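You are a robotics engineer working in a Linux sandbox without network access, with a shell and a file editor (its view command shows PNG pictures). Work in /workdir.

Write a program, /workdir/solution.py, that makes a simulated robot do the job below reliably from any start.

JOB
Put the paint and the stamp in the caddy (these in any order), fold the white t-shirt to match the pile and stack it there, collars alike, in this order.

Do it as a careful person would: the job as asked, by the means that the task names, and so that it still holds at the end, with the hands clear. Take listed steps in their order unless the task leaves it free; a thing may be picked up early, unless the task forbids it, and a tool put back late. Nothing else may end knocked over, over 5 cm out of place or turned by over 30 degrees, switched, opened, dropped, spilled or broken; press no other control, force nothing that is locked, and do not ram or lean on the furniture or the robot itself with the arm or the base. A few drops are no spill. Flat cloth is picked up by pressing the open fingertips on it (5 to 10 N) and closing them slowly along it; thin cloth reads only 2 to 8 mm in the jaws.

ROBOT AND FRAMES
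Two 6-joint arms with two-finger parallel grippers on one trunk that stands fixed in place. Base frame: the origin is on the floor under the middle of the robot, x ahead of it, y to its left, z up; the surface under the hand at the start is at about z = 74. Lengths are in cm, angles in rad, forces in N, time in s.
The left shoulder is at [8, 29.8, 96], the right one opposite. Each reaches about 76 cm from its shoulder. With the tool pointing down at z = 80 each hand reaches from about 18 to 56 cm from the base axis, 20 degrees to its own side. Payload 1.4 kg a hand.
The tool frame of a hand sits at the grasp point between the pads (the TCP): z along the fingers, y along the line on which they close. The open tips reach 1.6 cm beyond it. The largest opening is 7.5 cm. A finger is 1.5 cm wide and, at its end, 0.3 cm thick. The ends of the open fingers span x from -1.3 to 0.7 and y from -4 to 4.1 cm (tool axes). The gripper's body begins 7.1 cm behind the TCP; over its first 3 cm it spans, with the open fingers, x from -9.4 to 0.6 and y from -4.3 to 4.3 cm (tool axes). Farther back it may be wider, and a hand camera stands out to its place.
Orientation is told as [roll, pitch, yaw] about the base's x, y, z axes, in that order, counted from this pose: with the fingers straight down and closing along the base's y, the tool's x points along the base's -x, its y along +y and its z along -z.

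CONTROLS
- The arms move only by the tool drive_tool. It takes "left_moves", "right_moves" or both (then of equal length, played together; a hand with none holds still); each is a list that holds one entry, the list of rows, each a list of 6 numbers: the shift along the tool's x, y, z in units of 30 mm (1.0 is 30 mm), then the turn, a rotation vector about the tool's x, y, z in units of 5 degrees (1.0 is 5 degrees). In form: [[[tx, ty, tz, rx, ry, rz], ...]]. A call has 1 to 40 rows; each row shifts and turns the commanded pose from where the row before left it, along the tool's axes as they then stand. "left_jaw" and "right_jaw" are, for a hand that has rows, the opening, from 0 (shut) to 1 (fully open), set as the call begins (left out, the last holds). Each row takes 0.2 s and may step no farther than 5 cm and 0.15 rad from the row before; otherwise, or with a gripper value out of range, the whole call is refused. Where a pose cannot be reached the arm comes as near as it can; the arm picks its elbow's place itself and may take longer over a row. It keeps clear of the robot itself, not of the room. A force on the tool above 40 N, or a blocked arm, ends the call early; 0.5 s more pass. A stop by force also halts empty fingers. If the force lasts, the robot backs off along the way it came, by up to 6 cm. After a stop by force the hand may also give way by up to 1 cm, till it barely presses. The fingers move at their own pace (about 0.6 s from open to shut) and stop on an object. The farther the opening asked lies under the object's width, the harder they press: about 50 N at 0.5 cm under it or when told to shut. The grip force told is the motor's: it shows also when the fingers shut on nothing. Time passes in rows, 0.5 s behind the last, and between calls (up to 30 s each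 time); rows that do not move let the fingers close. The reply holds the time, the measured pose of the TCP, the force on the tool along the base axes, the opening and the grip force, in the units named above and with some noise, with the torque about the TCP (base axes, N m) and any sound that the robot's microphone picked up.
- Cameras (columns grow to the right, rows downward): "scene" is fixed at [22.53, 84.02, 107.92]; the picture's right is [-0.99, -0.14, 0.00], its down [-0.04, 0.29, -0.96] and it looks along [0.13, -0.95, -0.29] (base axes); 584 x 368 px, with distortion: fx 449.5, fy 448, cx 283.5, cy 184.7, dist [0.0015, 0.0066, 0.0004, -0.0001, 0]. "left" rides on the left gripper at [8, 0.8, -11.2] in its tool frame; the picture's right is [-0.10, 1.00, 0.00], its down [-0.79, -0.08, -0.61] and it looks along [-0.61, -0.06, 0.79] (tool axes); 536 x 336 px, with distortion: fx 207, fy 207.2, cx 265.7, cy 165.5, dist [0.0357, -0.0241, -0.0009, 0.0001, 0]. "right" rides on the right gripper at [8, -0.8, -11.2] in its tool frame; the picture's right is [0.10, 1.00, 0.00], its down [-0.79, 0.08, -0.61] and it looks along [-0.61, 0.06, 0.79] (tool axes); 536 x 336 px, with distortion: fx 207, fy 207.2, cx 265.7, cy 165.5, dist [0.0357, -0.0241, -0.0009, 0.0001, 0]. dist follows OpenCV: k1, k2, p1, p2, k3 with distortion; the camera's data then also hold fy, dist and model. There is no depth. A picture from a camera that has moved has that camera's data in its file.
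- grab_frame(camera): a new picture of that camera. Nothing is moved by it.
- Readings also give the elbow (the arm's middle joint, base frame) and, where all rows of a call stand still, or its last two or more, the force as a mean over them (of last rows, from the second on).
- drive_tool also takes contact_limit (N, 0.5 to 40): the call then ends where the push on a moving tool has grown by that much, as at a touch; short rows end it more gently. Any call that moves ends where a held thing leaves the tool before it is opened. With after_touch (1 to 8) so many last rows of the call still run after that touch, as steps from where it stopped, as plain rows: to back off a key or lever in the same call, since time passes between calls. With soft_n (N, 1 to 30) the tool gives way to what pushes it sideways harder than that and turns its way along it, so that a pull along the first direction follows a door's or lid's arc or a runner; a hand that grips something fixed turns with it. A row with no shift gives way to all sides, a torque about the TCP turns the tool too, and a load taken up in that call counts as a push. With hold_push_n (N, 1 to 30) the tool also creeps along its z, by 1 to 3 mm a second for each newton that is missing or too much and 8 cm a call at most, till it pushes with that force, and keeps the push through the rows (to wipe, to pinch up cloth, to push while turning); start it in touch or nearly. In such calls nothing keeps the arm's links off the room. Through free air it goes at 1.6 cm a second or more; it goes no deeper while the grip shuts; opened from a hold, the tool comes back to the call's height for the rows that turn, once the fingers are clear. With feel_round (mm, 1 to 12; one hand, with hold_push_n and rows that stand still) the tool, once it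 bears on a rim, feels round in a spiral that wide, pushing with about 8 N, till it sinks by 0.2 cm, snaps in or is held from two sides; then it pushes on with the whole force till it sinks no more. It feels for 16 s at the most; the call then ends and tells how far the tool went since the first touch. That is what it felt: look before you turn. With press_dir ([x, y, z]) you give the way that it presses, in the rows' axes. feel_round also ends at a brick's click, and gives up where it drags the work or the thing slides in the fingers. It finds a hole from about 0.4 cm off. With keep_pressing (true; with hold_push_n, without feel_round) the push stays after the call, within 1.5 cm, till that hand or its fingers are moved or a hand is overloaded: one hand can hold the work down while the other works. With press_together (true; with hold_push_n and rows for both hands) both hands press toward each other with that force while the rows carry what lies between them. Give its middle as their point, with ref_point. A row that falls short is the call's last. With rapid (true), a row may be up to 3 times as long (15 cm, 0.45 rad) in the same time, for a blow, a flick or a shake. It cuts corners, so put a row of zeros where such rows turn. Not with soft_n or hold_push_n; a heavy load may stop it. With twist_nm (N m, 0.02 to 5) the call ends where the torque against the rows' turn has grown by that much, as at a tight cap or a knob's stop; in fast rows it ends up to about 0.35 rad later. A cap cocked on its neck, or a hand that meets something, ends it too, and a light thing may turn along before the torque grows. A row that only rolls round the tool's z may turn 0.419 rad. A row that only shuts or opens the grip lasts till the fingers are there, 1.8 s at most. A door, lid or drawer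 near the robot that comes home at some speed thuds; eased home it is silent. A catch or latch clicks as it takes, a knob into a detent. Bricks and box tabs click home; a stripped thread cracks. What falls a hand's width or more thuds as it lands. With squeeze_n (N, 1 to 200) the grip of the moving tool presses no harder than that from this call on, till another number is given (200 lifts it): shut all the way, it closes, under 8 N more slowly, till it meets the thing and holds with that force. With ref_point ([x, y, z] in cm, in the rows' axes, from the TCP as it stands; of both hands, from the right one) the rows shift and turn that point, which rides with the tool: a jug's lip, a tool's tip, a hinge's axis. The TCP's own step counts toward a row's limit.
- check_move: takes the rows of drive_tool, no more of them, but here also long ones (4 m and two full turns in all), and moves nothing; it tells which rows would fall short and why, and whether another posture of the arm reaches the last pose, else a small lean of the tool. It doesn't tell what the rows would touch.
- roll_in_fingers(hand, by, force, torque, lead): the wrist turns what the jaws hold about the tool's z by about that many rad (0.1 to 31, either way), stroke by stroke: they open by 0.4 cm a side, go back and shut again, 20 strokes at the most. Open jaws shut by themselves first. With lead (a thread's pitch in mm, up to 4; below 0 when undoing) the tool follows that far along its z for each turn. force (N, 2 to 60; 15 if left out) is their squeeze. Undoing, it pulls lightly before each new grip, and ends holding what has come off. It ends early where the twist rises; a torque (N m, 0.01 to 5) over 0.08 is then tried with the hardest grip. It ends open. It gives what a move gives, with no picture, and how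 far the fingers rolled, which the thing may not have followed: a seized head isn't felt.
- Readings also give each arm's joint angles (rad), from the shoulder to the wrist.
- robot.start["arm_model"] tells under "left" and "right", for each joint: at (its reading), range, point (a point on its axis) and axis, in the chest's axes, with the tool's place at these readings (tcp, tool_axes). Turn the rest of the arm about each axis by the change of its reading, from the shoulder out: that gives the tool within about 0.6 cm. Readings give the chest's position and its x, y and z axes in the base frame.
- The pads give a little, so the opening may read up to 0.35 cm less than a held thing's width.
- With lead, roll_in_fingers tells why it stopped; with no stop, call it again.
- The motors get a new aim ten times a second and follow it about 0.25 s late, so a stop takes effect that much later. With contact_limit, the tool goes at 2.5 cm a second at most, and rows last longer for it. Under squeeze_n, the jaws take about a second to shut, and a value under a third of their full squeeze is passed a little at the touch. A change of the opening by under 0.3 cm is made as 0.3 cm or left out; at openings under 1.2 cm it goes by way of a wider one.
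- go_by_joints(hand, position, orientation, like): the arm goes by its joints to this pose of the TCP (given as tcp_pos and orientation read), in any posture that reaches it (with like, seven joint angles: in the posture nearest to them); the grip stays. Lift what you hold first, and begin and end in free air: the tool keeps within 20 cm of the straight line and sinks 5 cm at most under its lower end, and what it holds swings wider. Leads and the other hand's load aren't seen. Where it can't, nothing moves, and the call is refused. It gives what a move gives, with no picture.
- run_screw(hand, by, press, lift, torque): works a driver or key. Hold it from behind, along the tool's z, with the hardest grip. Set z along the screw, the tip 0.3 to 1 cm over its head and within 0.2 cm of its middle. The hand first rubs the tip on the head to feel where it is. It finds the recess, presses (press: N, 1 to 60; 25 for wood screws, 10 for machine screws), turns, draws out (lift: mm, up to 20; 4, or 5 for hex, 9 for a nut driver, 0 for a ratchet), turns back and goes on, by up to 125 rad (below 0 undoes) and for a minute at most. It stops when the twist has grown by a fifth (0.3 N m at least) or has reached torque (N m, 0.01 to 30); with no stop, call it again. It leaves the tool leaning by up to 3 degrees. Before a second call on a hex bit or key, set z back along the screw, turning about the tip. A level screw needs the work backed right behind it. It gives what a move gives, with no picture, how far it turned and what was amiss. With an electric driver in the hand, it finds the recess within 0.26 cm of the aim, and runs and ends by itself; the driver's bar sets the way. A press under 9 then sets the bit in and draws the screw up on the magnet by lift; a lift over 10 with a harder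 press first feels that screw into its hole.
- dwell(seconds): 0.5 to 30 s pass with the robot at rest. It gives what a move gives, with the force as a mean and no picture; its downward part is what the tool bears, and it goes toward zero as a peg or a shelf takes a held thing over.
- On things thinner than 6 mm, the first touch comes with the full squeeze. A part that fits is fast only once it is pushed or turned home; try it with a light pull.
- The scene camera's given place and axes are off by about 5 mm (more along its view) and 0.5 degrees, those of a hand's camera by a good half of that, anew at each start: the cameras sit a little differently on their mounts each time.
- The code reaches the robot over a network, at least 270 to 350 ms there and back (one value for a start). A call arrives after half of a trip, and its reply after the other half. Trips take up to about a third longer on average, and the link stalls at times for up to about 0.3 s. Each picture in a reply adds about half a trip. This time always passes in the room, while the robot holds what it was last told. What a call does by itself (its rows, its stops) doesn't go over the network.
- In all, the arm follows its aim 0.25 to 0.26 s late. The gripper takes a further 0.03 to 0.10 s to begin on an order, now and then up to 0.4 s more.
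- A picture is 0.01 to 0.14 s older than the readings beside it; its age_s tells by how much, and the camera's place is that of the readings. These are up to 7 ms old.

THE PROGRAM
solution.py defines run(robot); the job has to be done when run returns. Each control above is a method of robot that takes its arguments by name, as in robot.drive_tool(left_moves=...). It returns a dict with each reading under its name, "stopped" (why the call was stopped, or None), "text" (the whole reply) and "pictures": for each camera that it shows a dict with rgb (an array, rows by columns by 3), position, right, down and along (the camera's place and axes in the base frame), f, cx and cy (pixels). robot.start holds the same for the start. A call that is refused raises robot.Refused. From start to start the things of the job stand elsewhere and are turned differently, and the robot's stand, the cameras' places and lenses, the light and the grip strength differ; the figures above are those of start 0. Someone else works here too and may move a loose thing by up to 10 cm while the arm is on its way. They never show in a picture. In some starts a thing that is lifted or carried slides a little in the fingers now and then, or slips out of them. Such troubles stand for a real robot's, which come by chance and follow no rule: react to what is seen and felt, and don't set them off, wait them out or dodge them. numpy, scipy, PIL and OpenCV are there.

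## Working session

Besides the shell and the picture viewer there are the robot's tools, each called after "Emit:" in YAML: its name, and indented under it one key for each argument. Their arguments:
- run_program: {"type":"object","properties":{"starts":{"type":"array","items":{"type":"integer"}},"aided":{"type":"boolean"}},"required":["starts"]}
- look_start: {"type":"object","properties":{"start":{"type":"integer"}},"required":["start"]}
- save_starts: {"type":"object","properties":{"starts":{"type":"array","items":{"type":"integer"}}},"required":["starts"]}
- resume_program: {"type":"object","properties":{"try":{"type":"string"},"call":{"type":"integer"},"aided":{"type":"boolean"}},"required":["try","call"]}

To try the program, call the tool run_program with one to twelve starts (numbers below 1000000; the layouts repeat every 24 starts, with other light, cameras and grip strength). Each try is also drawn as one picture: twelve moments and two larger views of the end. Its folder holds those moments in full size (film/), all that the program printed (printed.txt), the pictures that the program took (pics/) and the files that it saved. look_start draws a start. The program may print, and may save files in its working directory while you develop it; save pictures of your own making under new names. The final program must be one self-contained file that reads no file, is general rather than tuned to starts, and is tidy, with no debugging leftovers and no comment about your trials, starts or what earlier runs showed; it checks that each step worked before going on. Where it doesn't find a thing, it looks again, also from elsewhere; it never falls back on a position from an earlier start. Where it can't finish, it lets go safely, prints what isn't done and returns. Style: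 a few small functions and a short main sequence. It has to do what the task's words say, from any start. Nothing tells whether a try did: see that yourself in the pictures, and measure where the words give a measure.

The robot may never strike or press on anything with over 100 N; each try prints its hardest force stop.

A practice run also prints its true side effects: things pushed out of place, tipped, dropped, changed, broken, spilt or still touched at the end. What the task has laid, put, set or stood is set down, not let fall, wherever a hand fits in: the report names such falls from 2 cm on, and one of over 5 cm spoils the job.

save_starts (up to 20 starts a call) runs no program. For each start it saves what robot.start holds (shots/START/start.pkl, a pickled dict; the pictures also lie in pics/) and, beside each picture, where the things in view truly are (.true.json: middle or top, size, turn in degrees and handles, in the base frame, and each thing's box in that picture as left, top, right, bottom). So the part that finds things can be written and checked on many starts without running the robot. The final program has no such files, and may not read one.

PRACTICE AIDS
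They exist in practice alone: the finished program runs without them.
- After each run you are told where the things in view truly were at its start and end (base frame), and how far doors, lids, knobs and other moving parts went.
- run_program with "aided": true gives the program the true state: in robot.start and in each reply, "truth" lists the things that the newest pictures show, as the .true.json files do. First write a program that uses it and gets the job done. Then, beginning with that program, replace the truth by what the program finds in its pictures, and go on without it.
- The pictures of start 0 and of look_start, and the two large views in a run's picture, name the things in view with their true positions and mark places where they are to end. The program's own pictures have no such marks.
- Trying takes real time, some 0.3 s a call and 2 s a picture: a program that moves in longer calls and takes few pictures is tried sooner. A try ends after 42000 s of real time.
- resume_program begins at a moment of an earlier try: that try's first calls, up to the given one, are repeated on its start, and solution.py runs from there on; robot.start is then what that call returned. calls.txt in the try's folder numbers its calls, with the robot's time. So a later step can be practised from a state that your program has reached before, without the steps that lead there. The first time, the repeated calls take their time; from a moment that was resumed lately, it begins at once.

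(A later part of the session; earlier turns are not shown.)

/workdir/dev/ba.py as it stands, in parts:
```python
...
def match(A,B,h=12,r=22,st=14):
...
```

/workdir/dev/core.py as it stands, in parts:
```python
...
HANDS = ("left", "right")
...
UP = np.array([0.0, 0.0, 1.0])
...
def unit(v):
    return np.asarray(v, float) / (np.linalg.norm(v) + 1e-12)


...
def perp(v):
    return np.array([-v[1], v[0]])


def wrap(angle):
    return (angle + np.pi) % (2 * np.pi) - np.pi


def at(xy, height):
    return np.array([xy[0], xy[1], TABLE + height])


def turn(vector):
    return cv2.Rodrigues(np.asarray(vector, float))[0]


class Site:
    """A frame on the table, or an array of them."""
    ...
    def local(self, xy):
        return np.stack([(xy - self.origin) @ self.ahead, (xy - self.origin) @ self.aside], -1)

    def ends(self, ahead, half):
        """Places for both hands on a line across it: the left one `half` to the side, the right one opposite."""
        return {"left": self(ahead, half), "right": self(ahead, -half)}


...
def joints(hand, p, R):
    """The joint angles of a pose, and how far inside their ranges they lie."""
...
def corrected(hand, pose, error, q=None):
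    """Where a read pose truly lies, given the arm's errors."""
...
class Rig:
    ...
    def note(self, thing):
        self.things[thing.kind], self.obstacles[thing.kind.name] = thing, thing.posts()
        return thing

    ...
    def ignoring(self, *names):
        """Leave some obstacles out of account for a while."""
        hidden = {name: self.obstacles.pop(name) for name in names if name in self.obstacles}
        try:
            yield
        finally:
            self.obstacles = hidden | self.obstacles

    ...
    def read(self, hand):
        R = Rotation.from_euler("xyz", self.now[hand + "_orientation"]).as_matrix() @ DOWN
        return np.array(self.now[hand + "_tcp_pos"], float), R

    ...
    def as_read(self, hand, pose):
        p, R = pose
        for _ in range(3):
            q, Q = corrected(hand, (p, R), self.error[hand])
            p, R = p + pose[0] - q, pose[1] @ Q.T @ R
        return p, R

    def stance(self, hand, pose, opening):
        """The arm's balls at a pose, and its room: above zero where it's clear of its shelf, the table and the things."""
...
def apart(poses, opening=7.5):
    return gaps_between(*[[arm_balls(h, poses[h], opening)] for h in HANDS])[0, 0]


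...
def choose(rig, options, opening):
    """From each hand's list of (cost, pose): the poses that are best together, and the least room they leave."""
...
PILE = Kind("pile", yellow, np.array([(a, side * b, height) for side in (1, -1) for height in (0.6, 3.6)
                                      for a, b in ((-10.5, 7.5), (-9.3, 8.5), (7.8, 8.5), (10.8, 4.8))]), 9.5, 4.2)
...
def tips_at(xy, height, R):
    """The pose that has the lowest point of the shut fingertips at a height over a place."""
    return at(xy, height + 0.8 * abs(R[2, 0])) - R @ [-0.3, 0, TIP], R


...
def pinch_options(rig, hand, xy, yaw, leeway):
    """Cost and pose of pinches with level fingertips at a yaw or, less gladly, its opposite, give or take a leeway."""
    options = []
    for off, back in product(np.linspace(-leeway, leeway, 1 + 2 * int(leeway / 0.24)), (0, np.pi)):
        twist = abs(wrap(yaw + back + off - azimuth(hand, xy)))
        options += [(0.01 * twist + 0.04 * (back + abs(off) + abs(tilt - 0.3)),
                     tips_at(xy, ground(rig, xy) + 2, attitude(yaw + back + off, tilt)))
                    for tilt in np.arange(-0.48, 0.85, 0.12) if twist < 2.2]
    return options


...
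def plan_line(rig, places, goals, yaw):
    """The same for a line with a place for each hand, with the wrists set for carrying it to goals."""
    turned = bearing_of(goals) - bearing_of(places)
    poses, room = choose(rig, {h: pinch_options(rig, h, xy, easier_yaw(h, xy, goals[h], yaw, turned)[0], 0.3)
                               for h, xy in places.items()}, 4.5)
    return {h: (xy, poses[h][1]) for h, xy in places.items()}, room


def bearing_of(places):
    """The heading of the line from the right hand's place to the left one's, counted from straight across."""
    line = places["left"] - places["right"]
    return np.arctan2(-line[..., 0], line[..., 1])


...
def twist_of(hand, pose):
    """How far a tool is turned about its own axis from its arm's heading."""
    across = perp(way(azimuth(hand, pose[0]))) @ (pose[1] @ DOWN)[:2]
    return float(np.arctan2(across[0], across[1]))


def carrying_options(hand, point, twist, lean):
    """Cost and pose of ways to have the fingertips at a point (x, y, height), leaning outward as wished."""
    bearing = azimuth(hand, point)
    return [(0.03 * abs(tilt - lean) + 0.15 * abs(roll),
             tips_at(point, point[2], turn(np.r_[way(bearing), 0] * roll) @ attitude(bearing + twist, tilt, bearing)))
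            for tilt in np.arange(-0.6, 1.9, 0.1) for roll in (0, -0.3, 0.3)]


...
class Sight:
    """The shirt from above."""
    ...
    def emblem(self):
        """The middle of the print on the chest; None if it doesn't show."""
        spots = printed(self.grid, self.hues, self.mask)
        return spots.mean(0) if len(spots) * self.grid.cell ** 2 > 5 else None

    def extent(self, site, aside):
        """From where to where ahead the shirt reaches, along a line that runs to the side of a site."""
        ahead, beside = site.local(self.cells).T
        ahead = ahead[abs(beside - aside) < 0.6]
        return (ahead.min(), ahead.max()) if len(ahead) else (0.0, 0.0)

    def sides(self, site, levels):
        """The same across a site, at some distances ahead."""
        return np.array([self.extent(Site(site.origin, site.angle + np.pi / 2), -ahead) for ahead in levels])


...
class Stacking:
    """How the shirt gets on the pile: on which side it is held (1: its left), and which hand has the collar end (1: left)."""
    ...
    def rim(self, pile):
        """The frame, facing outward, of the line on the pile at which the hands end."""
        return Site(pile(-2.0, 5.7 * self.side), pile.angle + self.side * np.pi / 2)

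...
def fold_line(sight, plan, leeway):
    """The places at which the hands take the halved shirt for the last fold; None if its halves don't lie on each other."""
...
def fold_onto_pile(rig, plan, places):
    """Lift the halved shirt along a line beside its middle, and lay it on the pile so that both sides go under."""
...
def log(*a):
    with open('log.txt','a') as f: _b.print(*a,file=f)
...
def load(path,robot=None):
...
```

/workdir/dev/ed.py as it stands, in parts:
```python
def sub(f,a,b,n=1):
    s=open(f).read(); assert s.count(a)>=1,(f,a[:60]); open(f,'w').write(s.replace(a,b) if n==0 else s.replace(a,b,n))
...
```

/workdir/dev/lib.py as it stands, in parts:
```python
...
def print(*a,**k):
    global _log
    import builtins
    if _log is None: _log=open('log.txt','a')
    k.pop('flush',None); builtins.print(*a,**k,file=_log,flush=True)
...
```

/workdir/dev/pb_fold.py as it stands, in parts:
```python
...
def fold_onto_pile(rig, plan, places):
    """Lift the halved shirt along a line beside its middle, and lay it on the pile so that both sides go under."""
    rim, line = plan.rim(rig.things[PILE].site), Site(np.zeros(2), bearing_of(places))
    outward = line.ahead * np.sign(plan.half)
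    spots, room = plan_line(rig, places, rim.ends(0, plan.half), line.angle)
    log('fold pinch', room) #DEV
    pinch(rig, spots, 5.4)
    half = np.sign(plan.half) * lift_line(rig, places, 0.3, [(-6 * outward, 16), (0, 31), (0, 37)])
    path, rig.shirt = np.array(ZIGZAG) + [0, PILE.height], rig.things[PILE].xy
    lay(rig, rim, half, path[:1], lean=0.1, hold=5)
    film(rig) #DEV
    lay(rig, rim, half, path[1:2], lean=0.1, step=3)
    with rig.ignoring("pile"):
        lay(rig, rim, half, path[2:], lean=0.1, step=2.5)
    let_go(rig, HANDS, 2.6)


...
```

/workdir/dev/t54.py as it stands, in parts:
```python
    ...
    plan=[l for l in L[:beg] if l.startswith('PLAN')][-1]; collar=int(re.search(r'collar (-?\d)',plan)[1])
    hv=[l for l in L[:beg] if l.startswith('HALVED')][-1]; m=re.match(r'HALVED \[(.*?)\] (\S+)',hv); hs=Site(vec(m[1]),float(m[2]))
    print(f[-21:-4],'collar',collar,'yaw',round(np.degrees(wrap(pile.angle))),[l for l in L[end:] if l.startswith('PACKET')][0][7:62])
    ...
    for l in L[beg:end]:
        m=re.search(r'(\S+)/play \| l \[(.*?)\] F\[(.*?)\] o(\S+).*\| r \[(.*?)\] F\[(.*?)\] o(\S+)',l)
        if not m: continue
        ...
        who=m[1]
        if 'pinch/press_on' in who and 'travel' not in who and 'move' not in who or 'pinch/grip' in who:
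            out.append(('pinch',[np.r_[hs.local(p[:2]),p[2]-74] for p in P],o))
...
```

```bash
cd /workdir/dev; cat > fake.py <<'E'
"""replay of the last fold on a fake robot"""
import core as S, numpy as np, glob, re, os
from scipy.spatial.transform import Rotation
os.makedirs('/tmp/dry_start0',exist_ok=True); os.chdir('/tmp/dry_start0')
class Fake:
    Refused=RuntimeError
    def __init__(s,rig): s.start=dict(rig.now); s.now=dict(rig.now); s.track=[]; s.n=0
    def drive_tool(s,**k):
        n=dict(s.now); n['text']=''; n['stopped']=None; P={}
        for h in S.HANDS:
            p=np.array(n[h+'_tcp_pos'],float); R=Rotation.from_euler('xyz',n[h+'_orientation']).as_matrix()@S.DOWN; P[h]=[(p,R)]
            if h+'_moves' in k:
                for r in k[h+'_moves'][0]:
                    r=np.array(r); p=p+R@r[:3]*3; R=R@Rotation.from_rotvec(r[3:]*5,degrees=True).as_matrix(); P[h].append((p,R))
                n[h+'_tcp_pos']=list(p); n[h+'_orientation']=list(Rotation.from_matrix(R@S.DOWN).as_euler('xyz'))
            if h+'_jaw' in k: n[h+'_opening']=max(0.3,7.5*k[h+'_jaw'])
        s.track.append(P); s.now=n; return n
def vec(s): return np.array([float(x) for x in s.split()])
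def case(f):
    """f: k pickle -> rig, plan, sight, packet line"""
    rk,_,tk=S.load(f); d=f.rsplit('/',1)[0]; n=int(f.split('/k')[-1][:-4])
    hn=max(m for m in (int(g.split('/h')[-1][:-4]) for g in glob.glob(d+'/h*.pkl')) if m<n)
    rig,views,t=S.load(f'{d}/h{hn}.pkl'); L=open(d+'/log.txt').read().split('\n')
    end=max(i for i,l in enumerate(L) if re.match(r'#(\d+) ',l) and int(l[1:].split()[0])<=n)
    pl=[l for l in L[:end] if l.startswith('PLAN')][-1]; m=re.search(r'held (-?\d) collar (-?\d) pile \[(.*?)\] crease \[(.*?)\] (\S+)',pl)
    plan=S.Stacking(int(m[1]),int(m[2])); plan.crease=S.Site(S.np.array(vec(m[4])),float(m[5])); plan.pile=rk.things[S.PILE]
    sight=S.Sight(rig,views,rig.shirt,1.0); rig.home=rig.things[S.PILE]; rig.note(rk.things[S.PILE]); rig.robot=Fake(rig); rig.aim={h:rig.read(h) for h in S.HANDS}
    return rig,plan,sight,[l for l in L[end:] if l.startswith('PACKET')][0]
def lean(rig,h,pose,collar_dir,out_dir):
    """lean of the fingers along the line (away from the other hand +), across (outward +), and the jaw's yaw off the line"""
    R=S.corrected(h,pose,rig.error[h])[1]; z=R[:,2]; y=R[:,1]
    return np.degrees([np.arctan2(z[:2]@collar_dir,-z[2]),np.arcsin(z[:2]@out_dir),np.arcsin(np.sign(y[:2]@out_dir)*(y[:2]@collar_dir)),np.arcsin(np.sign(y[:2]@out_dir)*y[2])])
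E
cat > t55.py <<'E'
from fake import *
import sys
S.film=lambda rig:None; S.log=lambda *a:None
for f in sorted(sum([glob.glob('/workdir/runs/'+g+'/k*.pkl') for g in sys.argv[1:]],[])):
    rig,plan,sight,pk=case(f); places=S.fold_line(sight,plan,9); marks={}
    P,LG=S.pinch,S.let_go
    def pinch(rig,*a): P(rig,*a); marks['pinch']={h:rig.read(h) for h in S.HANDS}; rig.robot.track.clear()
    def lg(rig,*a): marks['end']={h:rig.read(h) for h in S.HANDS}
    S.pinch,S.let_go=pinch,lg
    try: S.fold_onto_pile(rig,plan,places)
    except Exception as e: print(e)
    S.pinch,S.let_go=P,LG
    print(f[-21:-4],'collar',plan.collar,pk[7:92])
    for k,poses in marks.items():
        line=S.unit((poses['left'][0]-poses['right'][0])[:2]); out=S.perp(line)*(-np.sign(plan.half))
        print('   ',k.ljust(5),*[f"{n} {np.round(lean(rig,h,poses[h],line*(1 if h=='left' else -1),out))}" for n,h in zip(('collar','crease'),S.HANDS[::plan.collar])],'gap',round(S.apart(poses,1),1))
E
python3 t55.py '038_*' '037_*'
```

```text
037_start102/k305 collar 1 [-8.38 10.83 -9.59  9.98] size [19.21 19.56] out [2.1  0.84 0.42 0.67] print [-0.73  
    pinch collar [-2. 21. 85. -0.] crease [ -3. -27. -85.   0.] gap 4.0
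    end   collar [  7.  48. -85.  -1.] crease [ -6.   0. -83.   6.] gap 4.6
037_start102/k528 collar 1 [ -8.81  11.31 -11.11   8.59] size [20.12 19.7 ] out [1.45 0.63 0.18 0.24] print [-1.
    pinch collar [-1. 14. 84. -0.] crease [-19. -37. -67.   0.] gap 4.5
    end   collar [ 13.  38. -78. -12.] crease [-22.   6. -57.  23.] gap 5.2
037_start106/k393 collar 1 [ -9.37  10.54 -10.85   9.66] size [19.92 20.51] out [0.77 0.28 0.08 0.76] print [-2.
    pinch collar [-2. 20. 84.  0.] crease [ -2. -20. -84.  -0.] gap 4.5
    end   collar [  9.  42. -83.  -6.] crease [-11.  -3. -77.  11.] gap 4.1
037_start107/k300 collar 1 [-8.14 11.18 -9.6   9.33] size [19.32 18.93] out [0.18 0.28 0.68 0.01] print [-0.6   
    pinch collar [-5. 34. 83.  0.] crease [ -3. -27. -83.   0.] gap 4.3
    end   collar [ 17.  40. -77.  -9.] crease [  4. -18. -81.  -6.] gap 2.0
037_start107/k638 collar 1 [ -8.16  11.13 -11.39   9.1 ] size [19.29 20.5 ] out [0.88 0.2  0.47 0.99] print [-1.
    pinch collar [-2. 21. 85.  0.] crease [ -3. -27. -85.   0.] gap 4.5
    end   collar [ 30.  40. -67. -20.] crease [  5. -20. -80.  -7.] gap 0.3
037_start110/k274 collar 1 [ -9.47   9.72 -11.12  10.14] size [19.19 21.26] out [0.23 0.24 0.1  0.4 ] print [-2.
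    pinch collar [  1.   7. -79.  -0.] crease [ -4. -34. -84.  -0.] gap 4.5
    end   collar [ 11.  42. -73.   3.] crease [-17.  -4. -72.  16.] gap 4.9
037_start110/k487 collar 1 [ -8.26  11.   -10.52   8.99] size [19.26 19.52] out [0.79 0.98 0.94 0.73] print [-0.
    pinch collar [-1. 14. 84.  0.] crease [ -3. -27. -84.  -0.] gap 4.0
    end   collar [ 28.  54. -73. -13.] crease [-11.  -2. -77.  11.] gap 3.3
037_start111/k288 collar 1 [-9.8  10.4  -9.98 10.  ] size [20.19 19.99] out [1.52 0.42 1.16 0.31] print [-2.36  
    pinch collar [  0.  14. -89.  -0.] crease [ 0. -7. 89.  0.] gap 4.4
    end   collar [ 16.  37. -77. -13.] crease [-17.   4. -72.  17.] gap 5.1
037_start114/k331 collar -1 [ -8.67  11.22 -11.38   8.91] size [19.89 20.29] out [0.21 0.03 0.08 0.26] print [-2.
    pinch collar [ -0. -28. -90.   0.] crease [ -6. -20. -73.  -0.] gap 4.9
    end   collar [  5.  -3. -85.  -5.] crease [-25.  14. -60.  28.] gap 5.5
037_start114/k565 collar -1 [-11.65  10.54  -8.42   8.57] size [22.18 16.99] out [1.24 0.4  2.15 0.22] print [-3.
    pinch collar [ -5. -48. -85.   0.] crease [-22.  44.  68.   0.] gap 4.5
    end   collar [-0. -0. 84. -0.] crease [-4.  4. 65. -2.] gap 4.6
037_start115/k496 collar 1 [ -8.88  10.71 -11.02  10.28] size [19.59 21.3 ] out [0.74 0.58 0.   0.23] print [-1.
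    pinch collar [  1.  21. -88.  -0.] crease [  1. -34.  88.   0.] gap 4.6
    end   collar [  8.  42. -81.   0.] crease [-17.  -1. -73.  17.] gap 6.0
037_start116/k255 collar 1 [ -8.55  10.76 -11.15   8.93] size [19.31 20.08] out [1.24 0.22 0.75 0.08] print [-0.
    pinch collar [-1. 14. 88.  0.] crease [-13. -32. -70.  -0.] gap 4.7
    end   collar [ 21.  38. -73. -15.] crease [  2. -20. -65. -10.] gap 0.9
037_start116/k492 collar 1 [-8.59 11.24 -9.36  9.07] size [19.83 18.43] out [1.04 0.61 0.62 0.36] print [ 0.3  -
    pinch collar [-1. 21. 87.  0.] crease [-13. -32. -70.  -0.] gap 4.3
    end   collar [ 17.  40. -77. -11.] crease [ -1. -21. -65.  -7.] gap 1.5
037_start117/k330 collar -1 [-9.94  9.61 -9.72  7.85] size [19.55 17.57] out [0.85 0.22 0.02 1.66] print [-2.13 -
    pinch collar [  2.  14. -81.   0.] crease [-9. 47. 81.  0.] gap 4.5
    end   collar [ 18.  14. -72. -17.] crease [-40.  -5.  49. -40.] gap 7.4
037_start167/k375 collar 1 [-9.3  10.96 -9.83  9.48] size [20.26 19.3 ] out [0.95 0.04 0.25 0.07] print [-2.39  
    pinch collar [-1. 21. 87.  0.] crease [ -1. -21. -87.   0.] gap 4.6
    end   collar [ 19.  45. -76. -13.] crease [  8. -15. -79.  -9.] gap 2.8
/037_start98/k461 collar 1 [ -8.7   11.1  -11.58  10.29] size [19.8  21.88] out [0.94 0.69 0.05 0.01] print [ 0.
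    pinch collar [-2. 21. 85. -0.] crease [ -3. -27. -85.  -0.] gap 3.9
    end   collar [ 13.  44. -79. -11.] crease [-16.   6. -68.  17.] gap 5.0
038_start120/k309 collar 1 [-11.28  10.25 -11.14   9.33] size [21.53 20.48] out [0.94 0.45] print [-2.3   0.88] 
    pinch collar [-1. 14. 85.  0.] crease [-19. -37. -67.  -0.] gap 4.5
    end   collar [ 23.  47. -72. -18.] crease [-22.   6. -57.  23.] gap 4.1
038_start121/k279 collar 1 [-10.49  10.11  -9.82   8.62] size [20.61 18.44] out [1.71 0.69] print [-1.4  0.5] ar
    pinch collar [-2. 21. 84.  0.] crease [ -3. -27. -84.   0.] gap 4.4
    end   collar [ 25.  47. -69. -21.] crease [-17.   3. -72.  17.] gap 4.3
038_start121/k548 collar 1 [-11.55   9.74  -9.74   9.13] size [21.29 18.88] out [0.8  0.55] print [-1.9   0.15] 
    pinch collar [-2. 21. 84.  0.] crease [ -3. -27. -84.   0.] gap 4.6
    end   collar [ 33.  50. -64. -25.] crease [-17.   1. -72.  17.] gap 4.2
038_start123/k526 collar -1 [-10.45  10.61 -10.86  10.43] size [21.07 21.3 ] out [1.39 1.87] print [-2.23  1.74] 
    pinch collar [  0.  -0. -89.  -0.] crease [  0. -27.  89.   0.] gap 4.4
    end   collar [  4.  -4. -81.  -5.] crease [-40.  -3.  49. -40.] gap 6.9
038_start124/k377 collar 1 [-11.3   10.49  -8.41   8.61] size [21.78 17.03] out [0.67 0.18] print [-1.   -0.27] 
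    pinch collar [-29.  40.  61.   0.] crease [-29. -40. -61.   0.] gap 5.0
    end   collar [17. 43. 64. 25.] crease [-33.  10. -47.  34.] gap 3.6
038_start125/k356 collar -1 [-10.22   9.56  -9.56  11.42] size [19.78 20.98] out [0.65 0.7 ] print [-1.25  1.75] 
    pinch collar [ -2.  -7. -76.   0.] crease [ -1. -21. -86.  -0.] gap 4.5
    end   collar [ 11.  -3. -68. -11.] crease [-47.  25.  48. -40.] gap 5.0
038_start127/k300 collar -1 [-12.41  10.12  -8.12   7.42] size [22.53 15.54] out [0.65 1.23] print [-2.26  1.27] 
    pinch collar [ 12. -47.  79.  -0.] crease [-5. 41. 84.  0.] gap 4.4
    end   collar [11. -3. 63.  9.] crease [-47.  29.  50. -29.] gap 4.8
038_start129/k277 collar 1 [-9.49 10.5  -4.5   9.95] size [19.99 14.46] out [2.1  0.74] print [-0.87  0.83] area
    pinch collar [-3. 20. 82.  0.] crease [-16. -31. -65.  -0.] gap 3.8
    end   collar [ 34.  23. -57. -33.] crease [ 17.  23. -64.  -5.] gap -0.8
038_start129/k553 collar 1 [-11.53   8.4   -6.08  10.44] size [19.93 16.52] out [2.26 0.73] print [-0.71  1.5 ] 
    pinch collar [-3. 20. 82.  0.] crease [-16. -31. -65.  -0.] gap 3.5
    end   collar [ 38.  28. -54. -35.] crease [ 20.  21. -62.  -8.] gap -0.8
038_start132/k225 collar 1 [-11.17  10.94  -8.43   8.63] size [22.11 17.06] out [1.91 0.48] print [-1.54  0.27] 
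    pinch collar [-3. 48. 87.  0.] crease [ -1. -21. -87.   0.] gap 3.6
    end   collar [ 34.  36. -63. -17.] crease [ -4. -28. -84.   1.] gap 1.4
038_start133/k398 collar 1 [-10.21  10.55  -9.52   9.07] size [20.76 18.59] out [1.44 1.33] print [-0.75 -0.03] 
    pinch collar [  0.   7. -87.  -0.] crease [-10. -33. -76.   0.] gap 4.2
    end   collar [ 20.  39. -74. -13.] crease [ -1. -21. -66.  -7.] gap 1.4
038_start142/k282 collar -1 [-12.19   8.33  -6.9   10.07] size [20.53 16.96] out [1.02 2.33] print [-1.17 -0.71] 
    pinch collar [ -1. -14. -86.   0.] crease [-22.  44.  68.   0.] gap 4.6
    end   collar [ 9. -7. 81.  9.] crease [-51.   7.  37. -40.] gap 7.7
```

```bash
cd /workdir/dev; ls old; for v in old/v037*; do grep -h -E "^FOLD_LINE|^ZIGZAG|return Site\(pile|self.half =|self.side, self" $v/p9_plan.py; grep -h -A2 "Both halves" $v/pb_fold.py; done; cat > t56.py <<'E'
from fake import *
import sys,pickle
S.film=lambda rig:None; S.log=lambda *a:None
rows=[]
for f in sorted(sum([glob.glob('/workdir/runs/'+g+'/k*.pkl') for g in sys.argv[1:]],[])):
    rig,plan,sight,pk=case(f); places=S.fold_line(sight,plan,9); marks={}
    P,LG=S.pinch,S.let_go
    def pinch(rig,*a): P(rig,*a); marks['pinch']={h:rig.read(h) for h in S.HANDS}
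    def lg(rig,*a): marks['end']={h:rig.read(h) for h in S.HANDS}
    S.pinch,S.let_go=pinch,lg
    S.fold_onto_pile(rig,plan,places); S.pinch,S.let_go=P,LG
    A={}
    for k,poses in marks.items():
        line=S.unit((poses['left'][0]-poses['right'][0])[:2]); out=S.perp(line)*(-np.sign(plan.half))
        A[k]=np.array([lean(rig,h,poses[h],line*(1 if h=='left' else -1),out)[:2] for h in S.HANDS[::plan.collar]])
    rk,views,t=S.load(f); pile=rk.things[S.PILE].site; s=S.Sight(rk,views,pile.origin,S.PILE.height+1.2)
    e=pile.local(s.emblem()); 
    cre=[np.median([s.extent(pile,e[1]+b+d)[0] for d in(-1,0,1)]) for b in(-5.5,0,5.5)]
    top=[np.median([s.extent(pile,e[1]+b+d)[1] for d in(-1,0,1)]) for b in(-5.5,0,5.5)]
    sd=np.array([np.median(s.sides(pile,[e[0]+a-1,e[0]+a,e[0]+a+1]),0) for a in(-6,0,6)])-e[1]
    L=open(f.rsplit('/',1)[0]+'/log.txt').read().split('\n'); n=int(f.split('/k')[-1][:-4])
    end=max(i for i,l in enumerate(L) if re.match(r'#(\d+) ',l) and int(l[1:].split()[0])<=n); beg=max(i for i,l in enumerate(L[:end]) if l.startswith('fold pinch'))
    m=re.match(r'HALVED \[(.*?)\] (\S+)',[l for l in L[:beg] if l.startswith('HALVED')][-1]); hs=S.Site(vec(m[1]),float(m[2]))
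    g=[l for l in L[beg:end] if 'pinch/grip' in l][0]; m=re.search(r'\| l \[(.*?)\] F\[(.*?)\] o(\S+).*\| r \[(.*?)\] F\[(.*?)\] o(\S+)',g)
    tp=[hs.local((vec(m[i])+S.corrected(h,marks['pinch'][h],rig.error[h])[1]@[-.3,0,1.6])[:2]) for i,h in((1,'left'),(4,'right'))][::plan.collar]
    D=A['end']-A['pinch']
    print(f.split('/')[-2][1:].replace('_start','/').ljust(6),plan.collar,'pinch',np.round([tp[0][1],tp[1][1]],1),'dlean',np.round(D[:,1]),'roll',np.round(D[:,0]),'print',np.round(e,1),'crease(h,m,f)',np.round(np.array(cre)-e[0],1),'top',np.round(np.array(top)-e[0],1),'held(cr,m,col)',np.round(sd[:,0],1),'far',np.round(sd[:,1],1))
    rows.append(dict(f=f,collar=plan.collar,tp=tp,D=D,A=A,e=e,cre=cre,top=top,sd=sd,o=[float(m[3]),float(m[6])][::plan.collar]))
pickle.dump(rows,open('/workdir/dev/packets.pkl','wb'))
E
python3 t56.py '037_*' '038_*'
```

```text
p1_geom.py
p2_vision.py
p3_rig.py
p4_survey.py
p5_things.py
p6_stow.py
p7_cloth.py
p8_plan.py
p8_shirt.py
p9_plan.py
plank.py
scenes14.pkl
v032
v035
v036
v037
v037b
v038
FOLD_LINE = 8.0
ZIGZAG = [(2.0, 33), (-19.5, 10), (-11.5, 8), (-4, 3), (0, 1)]
        self.side, self.collar, self.half = side, collar, -10.0 * side * collar
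        return Site(pile(0.3, 6.7 * self.side), pile.angle + self.side * np.pi / 2)
    # Both halves have to be in the pinch; the hem shows beside the shoulders.
    depth = min(0.8 * depths[2] + 0.2 * depths[3] - 1.5, 11.4 - site.local(emblem)[0])
    return dict(zip(HANDS, [site(-depth, aside), site(sight.extent(site, aside)[1] - 1.2, aside)][::plan.collar]))
FOLD_LINE = 8.0
ZIGZAG = [(2.0, 33), (-19.5, 10), (-11.5, 8), (-4, 3), (0, 1)]
        self.side, self.collar, self.half = side, collar, -10.0 * side * collar
        return Site(pile(0.3, 6.7 * self.side), pile.angle + self.side * np.pi / 2)
    # Both halves have to be in the pinch; the hem shows beside the shoulders.
    depth = min(0.8 * depths[2] + 0.2 * depths[3] - 1.5, 11.4 - site.local(emblem)[0])
    return dict(zip(HANDS, [site(-depth, aside), site(sight.extent(site, aside)[1] - 1.2, aside)][::plan.collar]))
37/102 1 pinch [8.  7.1] dlean [27. 28.] roll [ 9. -3.] print [-0.7  0.3] crease(h,m,f) [-8.9 -7.8 -7.3] top [11.8 11.8 12.9] held(cr,m,col) [-10.1 -10.  -10.4] far [10.4 10.2  9.2]
37/102 1 pinch [7.7 7.5] dlean [25. 43.] roll [14. -4.] print [-1.2 -0.2] crease(h,m,f) [-9.  -7.2 -7.7] top [12.6 13.2 13.4] held(cr,m,col) [-11.  -11.2 -11.6] far [9.5 9.2 9. ]
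37/106 1 pinch [7.9 7.5] dlean [22. 18.] roll [11. -9.] print [-2.1 -0.1] crease(h,m,f) [-7.5 -7.4 -7.8] top [13.  13.1 13.7] held(cr,m,col) [-11.  -10.6 -10.7] far [11.2 10.1  9.8]
37/107 1 pinch [8.2 7.6] dlean [ 6. 10.] roll [21.  8.] print [-0.7  0.6] crease(h,m,f) [-7.5 -7.7 -7.9] top [12.1 12.2 12.6] held(cr,m,col) [-10.5  -9.8 -11.5] far [8.7 9.  9.1]
37/107 1 pinch [7.9 7.5] dlean [20.  7.] roll [31.  8.] print [-1.   0.2] crease(h,m,f) [-7.  -7.4 -8.7] top [12.8 12.4 12.9] held(cr,m,col) [-12.5 -11.7 -11.4] far [10.5  9.2  8.4]
37/110 1 pinch [8.1 7.3] dlean [35. 30.] roll [ 10. -13.] print [-2.3  0.4] crease(h,m,f) [-6.7 -6.9 -7.6] top [12.3 12.4 12.1] held(cr,m,col) [-11.9 -11.7 -11.5] far [ 9.9 10.1  9.3]
37/110 1 pinch [7.8 7.2] dlean [41. 26.] roll [29. -8.] print [-1.1 -0.2] crease(h,m,f) [-7.6 -7.2 -8.4] top [12.4 12.3 13.3] held(cr,m,col) [-10.1 -10.  -11.5] far [10.5  9.5  8. ]
37/111 1 pinch [8.  7.5] dlean [24. 11.] roll [ 15. -17.] print [-2.4  0.4] crease(h,m,f) [-6.6 -7.4 -8.7] top [13.5 12.7 13.7] held(cr,m,col) [-10.4 -10.5 -11.2] far [10.5 10.   9.3]
37/114 -1 pinch [7.8 7.9] dlean [25. 33.] roll [  5. -19.] print [-2.3  1.4] crease(h,m,f) [-6.2 -6.5 -6. ] top [14.2 14.3 13.8] held(cr,m,col) [-11.7 -12.5 -12.9] far [5.9 8.2 8.5]
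37/114 -1 pinch [7.6 8. ] dlean [ 48. -40.] roll [ 5. 18.] print [-3.4  1. ] crease(h,m,f) [-7.1 -8.5 -9.7] top [14.6 13.7 14.1] held(cr,m,col) [ -7.7  -9.1 -10.3] far [8.3 8.2 7.7]
37/115 1 pinch [7.9 7.4] dlean [22. 34.] roll [  7. -18.] print [-1.3  0.1] crease(h,m,f) [-7.4 -7.6 -8.5] top [12.5 12.3 13.2] held(cr,m,col) [-11.5 -11.2 -11.5] far [11.  10.5 10. ]
37/116 1 pinch [7.9 7.4] dlean [25. 12.] roll [22. 15.] print [-0.5 -0.7] crease(h,m,f) [-7.7 -8.1 -9.6] top [11.7 11.4 12. ] held(cr,m,col) [-11.6 -10.6  -9.8] far [9.8 9.9 9.9]
37/116 1 pinch [7.8 7.7] dlean [19. 11.] roll [19. 12.] print [ 0.4 -0.1] crease(h,m,f) [ -9.4  -8.6 -10.8] top [11.4 10.8 12.2] held(cr,m,col) [ -9.7  -9.3 -10.4] far [9.9 9.2 8.3]
37/117 -1 pinch [-8.2 -8.6] dlean [  0. -52.] roll [ 16. -30.] print [-2.   0.2] crease(h,m,f) [-8.6 -7.9 -6.9] top [12.7 12.1 12.4] held(cr,m,col) [-9.6 -9.7 -9.9] far [8.2 8.3 8.9]
37/167 1 pinch [8.1 7.5] dlean [25.  5.] roll [20.  8.] print [-2.5  0.4] crease(h,m,f) [-6.8 -6.9 -8.2] top [13.8 13.5 13.8] held(cr,m,col) [-10.4 -10.4 -10.5] far [9.6 9.2 8.5]
37/98  1 pinch [7.9 7.4] dlean [24. 34.] roll [ 14. -13.] print [ 0.2 -0.1] crease(h,m,f) [-8.9 -8.7 -8.2] top [11.2 10.8 12.2] held(cr,m,col) [-12.  -11.2 -11.8] far [10.6 11.  10.7]
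38/120 1 pinch [6.8 6.5] dlean [34. 43.] roll [25. -4.] print [-2.6  0.1] crease(h,m,f) [-8.4 -8.6 -8.9] top [12.6 12.4 12.9] held(cr,m,col) [-11.3 -10.8 -11.9] far [10.1  9.6  8.9]
38/121 1 pinch [7.2 6.4] dlean [26. 30.] roll [ 27. -14.] print [-1.6 -0.2] crease(h,m,f) [-9.8 -8.9 -9.4] top [10.5 11.4 13.1] held(cr,m,col) [ -9.8  -9.4 -10.6] far [10.   8.7  8.3]
38/121 1 pinch [7.2 6.5] dlean [29. 29.] roll [ 35. -14.] print [-2.6 -0.1] crease(h,m,f) [ -9.1  -8.8 -10.2] top [12.5 11.8 12.2] held(cr,m,col) [ -9.9  -9.8 -10.1] far [9.6 9.5 9. ]
38/123 -1 pinch [7.3 6.7] dlean [-4. 25.] roll [  4. -40.] print [-2.2  1.6] crease(h,m,f) [-8.8 -8.2 -7.6] top [12.1 13.2 13.5] held(cr,m,col) [-14.4 -12.9 -12.1] far [8.5 9.1 9.3]
38/124 1 pinch [7.2 6.7] dlean [ 3. 51.] roll [46. -4.] print [-1.2 -0.2] crease(h,m,f) [-10.2  -9.4 -10.4] top [11.2 11.2 12.3] held(cr,m,col) [-8.6 -8.5 -8.8] far [8.6 9.  9.1]
38/125 -1 pinch [7.3 6.8] dlean [ 3. 46.] roll [ 13. -45.] print [-1.2  2.8] crease(h,m,f) [-9.4 -9.2 -8.9] top [10.3 10.4 10.7] held(cr,m,col) [-12.4 -12.1 -12.7] far [7.7 8.7 9.4]
38/127 -1 pinch [6.3 7.4] dlean [ 44. -12.] roll [ -1. -42.] print [-3.3  1.2] crease(h,m,f) [-7.9 -9.4 -9.4] top [13.2 13.5 12. ] held(cr,m,col) [ -9.6  -9.2 -10.2] far [7.4 7.3 6.2]
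38/129 1 pinch [7.  6.5] dlean [ 2. 54.] roll [37. 34.] print [-0.4  3.7] crease(h,m,f) [-8.9 -9.4 -8.6] top [ 9.3 11.2 11.4] held(cr,m,col) [-8.1 -7.6 -8.5] far [7.7 6.7 6.1]
38/129 1 pinch [7.1 6.8] dlean [ 7. 52.] roll [41. 36.] print [-2.2  4. ] crease(h,m,f) [ -9.2  -9.9 -10. ] top [10.3 11.5 13.1] held(cr,m,col) [ -9.8  -9.8 -10.6] far [7.1 7.1 6.4]
38/132 1 pinch [7.4 6.5] dlean [-12.  -8.] roll [37. -3.] print [-1.6  0.6] crease(h,m,f) [ -8.1  -9.5 -11.2] top [12.3 11.4 12.8] held(cr,m,col) [-9.6 -8.9 -8.8] far [9.1 8.7 8.2]
38/133 1 pinch [6.6 6.3] dlean [32. 13.] roll [20.  8.] print [-0.5 -0.2] crease(h,m,f) [-10.4  -9.3 -10.1] top [10.5 10.9 12. ] held(cr,m,col) [ -9.6  -9.3 -10.1] far [11.   9.3  8.1]
38/142 -1 pinch [6.9 7.2] dlean [  7. -36.] roll [ 10. -29.] print [-2.8  1.2] crease(h,m,f) [ -8.2  -9.8 -10.6] top [11.8 10.5 11.6] held(cr,m,col) [-8.1 -7.9 -8.9] far [8.9 9.4 9.5]
```

```bash
cd /workdir/dev; cat ed.py; grep -n "sweep(\|lay(\|lift_line(\|plan_line(\|pinch_options(" p?_*.py | cut -c1-170; cat > t57.py <<'E'
from fake import *
import time
rig,plan,sight,pk=case('/workdir/runs/038_start129/k277.pkl')
o=S.carrying_options('left',np.array([40,-20,6.]),0.3,0.1)
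t=time.time(); [rig.stance('left',p,2) for c,p in o]; print((time.time()-t)/len(o))
t=time.time(); [S.joints('left',*p) for c,p in o]; print((time.time()-t)/len(o))
E
python3 t57.py; grep -A12 "fold pinch" ../runs/038_start128/log.txt | cut -c1-330 | tail -6; grep -h -B2 "MISSED" ../runs/038_*/log.txt | grep -v "^--" | cut -c1-380
```

```text
def sub(f,a,b,n=1):
    s=open(f).read(); assert s.count(a)>=1,(f,a[:60]); open(f,'w').write(s.replace(a,b) if n==0 else s.replace(a,b,n))
def cut(f,start,end,new):
    s=open(f).read(); i=s.index(start); j=s.index(end,i) if end else len(s); open(f,'w').write(s[:i]+new+s[j:])
p3_rig.py:103:    def play(self, paths, **options):
p3_rig.py:117:            self.play({h: path[:40] for h, path in paths.items()}, **options)
p7_cloth.py:32:def pinch_options(rig, hand, xy, yaw, leeway):
p7_cloth.py:45:    poses, room = choose(rig, {h: pinch_options(rig, h, xy, easier_yaw(h, xy, xy, yaw, 0)[0], 1.0)
p7_cloth.py:50:def plan_line(rig, places, goals, yaw):
p7_cloth.py:53:    poses, room = choose(rig, {h: pinch_options(rig, h, xy, easier_yaw(h, xy, goals[h], yaw, turned)[0], 0.3)
p7_cloth.py:126:def sweep(rig, paths, yaws=None, lean=0.3, step=3.5, within=5.0, **options):
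p7_cloth.py:146:def lay(rig, site, half, path, yaws=None, **options):
p7_cloth.py:158:    sweep(rig, {h: [(*places[h], height) for places, height in stops] for h in HANDS}, yaws, pressing=True, **options)
pb_fold.py:16:                sweep(rig, {hand: [(*site(4, 0), 48), (*site(26, 0), 3)]})
pb_fold.py:69:        sweep(rig, {hand: [(*(tips(rig, hand)[:2] + site.origin) / 2, top - 12), (*site.origin, top)]},
pb_fold.py:71:        sweep(rig, {hand: [(*site(8, 0), top - 7), (*site(run, 0), top - run)]})
pb_fold.py:87:        lay(rig, site, side * width / 2, drape.path[:1], yaws, within=9)
pb_fold.py:91:    lay(rig, site, side * (span(rig) + 0.5) / 2, drape.path[1:], yaws)
pb_fold.py:186:def lift_line(rig, places, pull, path):
pb_fold.py:189:    sweep(rig, {h: [(*(xy + pull * unit(xy - middle) + shift), height) for shift, height in path] for h, xy in places.items()},
pb_fold.py:200:    pinch(rig, plan_line(rig, ends, goals, across.angle)[0], 3.6)
pb_fold.py:201:    half = -side * lift_line(rig, ends, 0.6, [(0, 13), (0, 25)])
pb_fold.py:203:    lay(rig, plan.crease, half, BY_MIDDLE.path[:1], lean=0.1, hold=3)
pb_fold.py:204:    lay(rig, plan.crease, half, BY_MIDDLE.path[1:], lean=0.1, step=2.5)
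pb_fold.py:250:    spots, room = plan_line(rig, places, rim.ends(0, plan.half), line.angle)
pb_fold.py:253:    half = np.sign(plan.half) * lift_line(rig, places, 0.3, [(-6 * outward, 16), (0, 31), (0, 37)])
pb_fold.py:255:    lay(rig, rim, half, path[:1], lean=0.1, hold=5)
pb_fold.py:257:    lay(rig, rim, half, path[1:2], lean=0.1, step=3)
pb_fold.py:259:        lay(rig, rim, half, path[2:], lean=0.1, step=2.5)
pb_fold.py:295:            sweep(rig, {h: [(*middle, 45)] for h in spots})
0.00036383628845214843
2.666473388671875e-05
#291 t=653.6 w=5679 fold_onto_pile/lay/sweep/move/play | l [ 37.74 -29.4  110.44] F[-4.4, 2.5, 0.3] o0.58 g8.3 | r [ 23.08 -26.36 110.57] F[2.3, -0.6, -0.3] o0.32 g52.0
FILM ([[37.7, -30.7, 88.0], [39.5, -33.4, 101.0], [28.0, -33.1, 93.7], [35.1, -24.8, 83.2]], [41.3, -31.4, 107.5], 112.4)
#293 t=658.0 w=5790 fold_onto_pile/lay/sweep/move/play | l [45.63 -8.69 88.48] F[-9.5, 8.9, -1.6] o0.58 g8.0 | r [30.41 -6.08 89.45] F[-1.7, -2.2, -0.6] o0.32 g51.8
   stop 0.02261335346721862 3.415060461229491 [ 42.91 -22.12  82.68] [ 25.6  -18.98  82.81]
   stop -0.04081883260158395 -1.9105204723950733 [ 41.48 -26.02  80.55] [ 25.79 -21.67  81.14]
#294 t=661.1 w=5873 fold_onto_pile/lay/sweep/move/play | l [ 41.37 -21.23  82.3 ] F[-1.3, 0.5, -0.3] o0.51 g6.0 | r [ 27.56 -18.03  84.45] F[2.2, 0.6, 0.9] o0.32 g51.5 stops so far: 1 stopped in row 9 (left hand): the arm was blocked (arm near the other arm); the commanded pose is now the measured one
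   stop -0.2 3.376976143226101 [ 23.77 -35.28  76.1 ] [ 59.34 -42.79  76.53]
#220 t=464.8 w=2891 spread/lay/sweep/move/play | l [ 26.55 -28.21  80.31] F[4.2, -4.4, -2.1] o0.25 g52.8 | r [ 59.11 -37.41  77.98] F[-5.9, 0.8, 0.5] o0.25 g16.7 left hand out of reach, approached as far as the arm can: row 18 (row 18: the arm is stretched; short by 3.1 cm and 0.035 rad)
MISSED the left hand fell short
#186 t=401.9 w=3083 spread/lay/sweep/move/play | l [ 27.29 -28.32  80.79] F[1.6, 1.7, 0.7] o0.3 g16.2 | r [ 58.9  -39.2   77.75] F[0.5, -0.1, 0.2] o0.3 g10.0 left hand out of reach, approached as far as the arm can: row 1 (row 1: the arm would meet the robot's body; short by 2.8 cm and 0.035 rad)
#187 t=403.0 w=3107 spread/lay/sweep/move/play | l [ 27.29 -28.32  80.8 ] F[1.8, 2.1, 0.8] o0.3 g16.4 | r [ 58.93 -39.42  77.87] F[6.0, -0.5, -1.5] o0.3 g10.2 left hand out of reach, approached as far as the arm can: row 1 (row 1: the arm would meet the robot's body; short by 2.7 cm and 0.035 rad)
MISSED the left hand fell short
   stop -0.04081883260158395 -1.9105204723950733 [ 41.48 -26.02  80.55] [ 25.79 -21.67  81.14]
#294 t=661.1 w=5873 fold_onto_pile/lay/sweep/move/play | l [ 41.37 -21.23  82.3 ] F[-1.3, 0.5, -0.3] o0.51 g6.0 | r [ 27.56 -18.03  84.45] F[2.2, 0.6, 0.9] o0.32 g51.5 stops so far: 1 stopped in row 9 (left hand): the arm was blocked (arm near the other arm); the commanded pose is now the measured one
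MISSED the left hand fell short
#397 t=858.6 w=8163 ay_by_corners/pinch/press_on/travel/play | l [30.79 27.6  93.19] F[-5.4, 18.9, -6.2] o3.5 g0.0 | r [38.73 14.16 86.23] F[7.7, -18.4, 9.5] o3.36 g0.0 right hand out of reach, approached as far as the arm can: row 21 (row 21: the arm would meet the other arm; short by 2.4 cm and 0.0 rad)
#398 t=860.0 w=8165 ay_by_corners/pinch/press_on/travel/play | l [30.07 28.28 93.07] F[0.7, 3.0, -0.7] o3.5 g0.2 | r [38.6  14.13 84.72] F[0.9, -2.5, -1.2] o3.48 g0.1 stops so far: 1, the hardest at 42 N stopped in row 3 (left hand): the force on the tool passed its limit at 42 N (the readings are from after the stop) (hand on the other arm); the commanded pose is now the
MISSED the left hand fell short
#198 t=411.3 w=3357 ay_by_corners/pinch/press_on/travel/play | l [49.42 25.57 93.25] F[3.1, 1.3, 0.6] o3.46 g0.2 | r [49.31 20.91 78.49] F[-5.0, -9.2, 0.6] o3.5 g0.0 left hand out of reach, approached as far as the arm can: row 1 (row 1: the arm would meet the other arm; short by 4.0 cm and 0.105 rad)
#199 t=412.4 w=3359 ay_by_corners/pinch/press_on/travel/play | l [49.32 25.68 93.26] F[3.0, 1.9, 1.4] o3.46 g0.1 left hand out of reach, approached as far as the arm can: row 1 (row 1: the arm would meet the other arm; short by 3.4 cm and 0.0 rad)
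MISSED the left hand fell short
#231 t=471.6 w=3821 spread/lay/sweep/move/play | l [22.93 23.71 85.44] F[0.8, -1.2, 0.4] o0.45 g50.3 | r [ 25.96 -13.79  88.07] F[0.8, -0.1, -1.5] o0.07 g50.1 left hand out of reach, approached as far as the arm can: row 1 (row 1: the arm would meet the robot's body; short by 1.4 cm and 0.105 rad)
#232 t=472.7 w=3850 spread/lay/sweep/move/play | l [22.93 23.71 85.44] F[2.1, 0.0, -0.4] o0.45 g49.9 | r [ 25.95 -13.78  88.13] F[1.6, 0.9, -0.8] o0.07 g50.5 left hand out of reach, approached as far as the arm can: row 1 (row 1: the arm would meet the robot's body; short by 1.3 cm and 0.105 rad)
MISSED the left hand fell short
#393 t=853.6 w=8176 spread/lay/sweep/move/play | l [ 22.55 -27.01  81.87] F[-0.3, 5.1, 1.1] o0.2 g50.1 | r [ 63.34 -35.73  80.29] F[-3.1, 1.9, 1.9] o0.2 g49.4 left hand out of reach, approached as far as the arm can: row 17 (row 17: the arm would meet the robot's body; short by 0.6 cm and 0.017 rad)
#394 t=854.6 w=8194 spread/lay/sweep/move/play | l [ 22.55 -27.    81.89] F[1.4, 1.5, 0.0] o0.2 g49.8 | r [ 63.21 -38.39  77.47] F[-6.0, 2.4, 2.3] o0.2 g50.2 left hand out of reach, approached as far as the arm can: row 1 (row 1: the arm would meet the robot's body; short by 4.6 cm and 0.07 rad)
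MISSED the left hand fell short
```

```bash
cd /workdir/dev; cat > /tmp/e1.py <<'E'
from ed import *
sub('p7_cloth.py','''def pinch_options(rig, hand, xy, yaw, leeway):
    """Cost and pose of pinches with level fingertips at a yaw or, less gladly, its opposite, give or take a leeway."""''',
'''def pinch_options(rig, hand, xy, yaw, leeway, wished=None):
    """Cost and pose of pinches with level fingertips at a yaw or, less gladly, its opposite, give or take a leeway."""''')
sub('p7_cloth.py','''        options += [(0.01 * twist + 0.04 * (back + abs(off) + abs(tilt - 0.3)),
''','''        options += [(0.01 * twist + 0.04 * (back + abs(off) + (abs(tilt - 0.3) if wished is None else 2 * abs(tilt - wished))),
''')
E
sed -n 30,60p p7_cloth.py >/dev/null; cat > t58.py <<'E'
# what a kept grip needs at the pile, for each of the past last folds
from fake import *
from core import *
import sys
def kept_options(point,R):
    level=unit(np.cross(R[:,1],UP))
    return [(0.1*abs(tilt)+0.05*abs(roll),tips_at(point,point[2],turn(level*roll)@R@turn([0,tilt,0]))) for tilt in np.arange(-1.2,1.3,0.15) for roll in np.arange(-1.05,1.1,0.15)]
def clipped(h,xy,R):
    tw=twist_of(h,(at(xy,0),R)); return turn(UP*(np.clip(tw,-1.8,1.8)-tw))@R
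for f in sorted(sum([glob.glob('/workdir/runs/'+g+'/k*.pkl') for g in sys.argv[1:]],[])):
    rig,plan,sight,pk=case(f); places=fold_line(sight,plan,9); rim=plan.rim(rig.things[PILE].site); goals=rim.ends(0,plan.half)
    spots,room=plan_line(rig,places,goals,bearing_of(places)); turned=bearing_of(goals)-bearing_of(places)
    with rig.ignoring('pile'):
        poses,r2=choose(rig,{h:kept_options(np.r_[goals[h],5.2],clipped(h,goals[h],turn(UP*turned)@spots[h][1])) for h in HANDS},2.0)
    A=[]
    for P in({h:(at(xy,2),R) for h,(xy,R) in spots.items()},poses):
        line=unit((P['left'][0]-P['right'][0])[:2]); out=perp(line)*(-np.sign(plan.half))
        A.append(np.array([lean(rig,h,rig.as_read(h,P[h]),line*(1 if h=='left' else -1),out)[:2] for h in HANDS[::plan.collar]]))
    print(f.split('/')[-2][1:].replace('_start','/').ljust(6),plan.collar,'pile',np.round(rig.things[PILE].xy),round(np.degrees(wrap(rig.things[PILE].yaw))),'pinch lean',np.round(A[0][:,1]),round(room,2),'end lean',np.round(A[1][:,1]),'roll',np.round(A[1][:,0]),round(r2,2),'gap',round(apart(poses,2),1),'twist',[round(twist_of(h,(at(goals[h],0),turn(UP*turned)@spots[h][1])),1) for h in HANDS])
E
python3 t58.py '037_*' '038_*'
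```

```text
37/102 1 pile [ 38. -18.] 11 pinch lean [ 21. -28.] 0.08 end lean [ 46. -27.] roll [-8. -4.] 0.12 gap 5.2 twist [-0.4, 1.6]
37/102 1 pile [ 39. -16.] 22 pinch lean [ 14. -39.] 0.1 end lean [ 40. -34.] roll [  2. -27.] 0.11 gap 5.1 twist [-0.3, 1.5]
37/106 1 pile [ 37. -17.] 1 pinch lean [ 21. -21.] 0.1 end lean [ 47. -20.] roll [ 1. -3.] 0.11 gap 4.1 twist [-0.6, 1.2]
37/107 1 pile [ 35. -18.] -11 pinch lean [ 34. -28.] 0.1 end lean [ 58. -38.] roll [-23.  11.] 0.09 gap 4.1 twist [-0.7, 0.9]
37/107 1 pile [ 35. -18.] -20 pinch lean [ 21. -28.] 0.1 end lean [ 62. -30.] roll [-16.  13.] 0.03 gap 2.2 twist [-0.9, 0.6]
37/110 1 pile [ 39. -16.] 0 pinch lean [  7. -34.] 0.1 end lean [ 39. -33.] roll [ 17. -14.] 0.13 gap 5.2 twist [-0.3, 1.2]
37/110 1 pile [ 37. -19.] 0 pinch lean [ 14. -28.] 0.09 end lean [ 49. -26.] roll [  0. -12.] 0.1 gap 5.2 twist [-0.6, 1.3]
37/111 1 pile [ 41. -16.] 22 pinch lean [14. -7.] 0.1 end lean [40. -6.] roll [ 4. -9.] 0.12 gap 4.8 twist [-0.3, 1.8]
37/114 -1 pile [ 53. -16.] -20 pinch lean [-28. -20.] 0.11 end lean [-27. -12.] roll [ -2. -38.] 0.14 gap 3.6 twist [-1.3, 1.0]
37/114 -1 pile [ 37. -13.] -21 pinch lean [-48.  45.] 0.1 end lean [-47.  42.] roll [ -9. -26.] 0.14 gap 6.1 twist [-0.3, 0.8]
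37/115 1 pile [ 39. -16.] 14 pinch lean [ 21. -34.] 0.1 end lean [ 46. -34.] roll [-8. -5.] 0.12 gap 4.9 twist [-0.4, 1.6]
37/116 1 pile [ 36. -17.] -14 pinch lean [ 14. -33.] 0.11 end lean [56. -8.] roll [-10.  -3.] 0.07 gap 3.8 twist [-0.8, 0.5]
37/116 1 pile [ 35. -18.] -10 pinch lean [ 21. -33.] 0.1 end lean [ 61. -49.] roll [-26.  23.] 0.08 gap 4.0 twist [-0.7, 0.6]
37/117 -1 pile [ 56. -31.] -42 pinch lean [14. 48.] 0.1 end lean [13. 38.] roll [ 18. -52.] 0.16 gap 6.1 twist [1.7, 0.9]
37/167 1 pile [ 36. -18.] -8 pinch lean [ 21. -21.] 0.11 end lean [ 54. -22.] roll [-10.   6.] 0.09 gap 2.9 twist [-0.7, 1.0]
37/98  1 pile [ 40. -18.] 23 pinch lean [ 21. -28.] 0.08 end lean [ 46. -26.] roll [-8. -8.] 0.09 gap 4.6 twist [-0.3, 1.9]
38/120 1 pile [ 42. -19.] 18 pinch lean [ 14. -39.] 0.1 end lean [ 49. -33.] roll [ -0. -27.] 0.11 gap 5.3 twist [-0.4, 1.5]
38/121 1 pile [ 41. -18.] 12 pinch lean [ 21. -28.] 0.09 end lean [ 54. -27.] roll [-11.  -4.] 0.13 gap 4.8 twist [-0.4, 1.6]
38/121 1 pile [ 41. -19.] 8 pinch lean [ 21. -28.] 0.1 end lean [ 48. -26.] roll [  9. -12.] 0.12 gap 3.9 twist [-0.5, 1.5]
38/123 -1 pile [ 40. -39.] -66 pinch lean [ -0. -28.] 0.1 end lean [ 0. -3.] roll [  0. -43.] 0.13 gap 4.4 twist [-1.5, 0.9]
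38/124 1 pile [ 43. -19.] 19 pinch lean [ 45. -45.] 0.11 end lean [ 49. -42.] roll [-13. -26.] 0.09 gap 5.6 twist [-0.5, 1.5]
38/125 -1 pile [ 58. -27.] -21 pinch lean [ -7. -21.] 0.04 end lean [-13.  10.] roll [ 14. -61.] 0.16 gap 6.5 twist [-0.9, 1.6]
38/127 -1 pile [ 39. -43.] -48 pinch lean [-45.  41.] 0.1 end lean [-47.  44.] roll [  9. -49.] 0.12 gap 10.4 twist [-1.0, 0.8]
38/129 1 pile [ 36. -18.] -27 pinch lean [ 21. -33.] 0.08 end lean [56. -8.] roll [ 8. -3.] 0.01 gap 0.8 twist [-1.0, 0.2]
38/129 1 pile [ 36. -18.] -23 pinch lean [ 21. -33.] 0.07 end lean [ 48. -16.] roll [10. -7.] 0.03 gap 1.3 twist [-0.9, 0.3]
38/132 1 pile [ 38. -20.] -24 pinch lean [ 48. -21.] 0.08 end lean [ 58. -20.] roll [ 6. -3.] 0.05 gap 2.1 twist [-0.8, 0.7]
38/133 1 pile [ 37. -18.] -11 pinch lean [  7. -33.] 0.1 end lean [ 59. -16.] roll [-3. -7.] 0.06 gap 1.9 twist [-0.8, 0.6]
38/142 -1 pile [ 58. -29.] -45 pinch lean [-14.  45.] 0.1 end lean [-15.  33.] roll [  7. -49.] 0.23 gap 9.6 twist [-0.9, 0.9]
```

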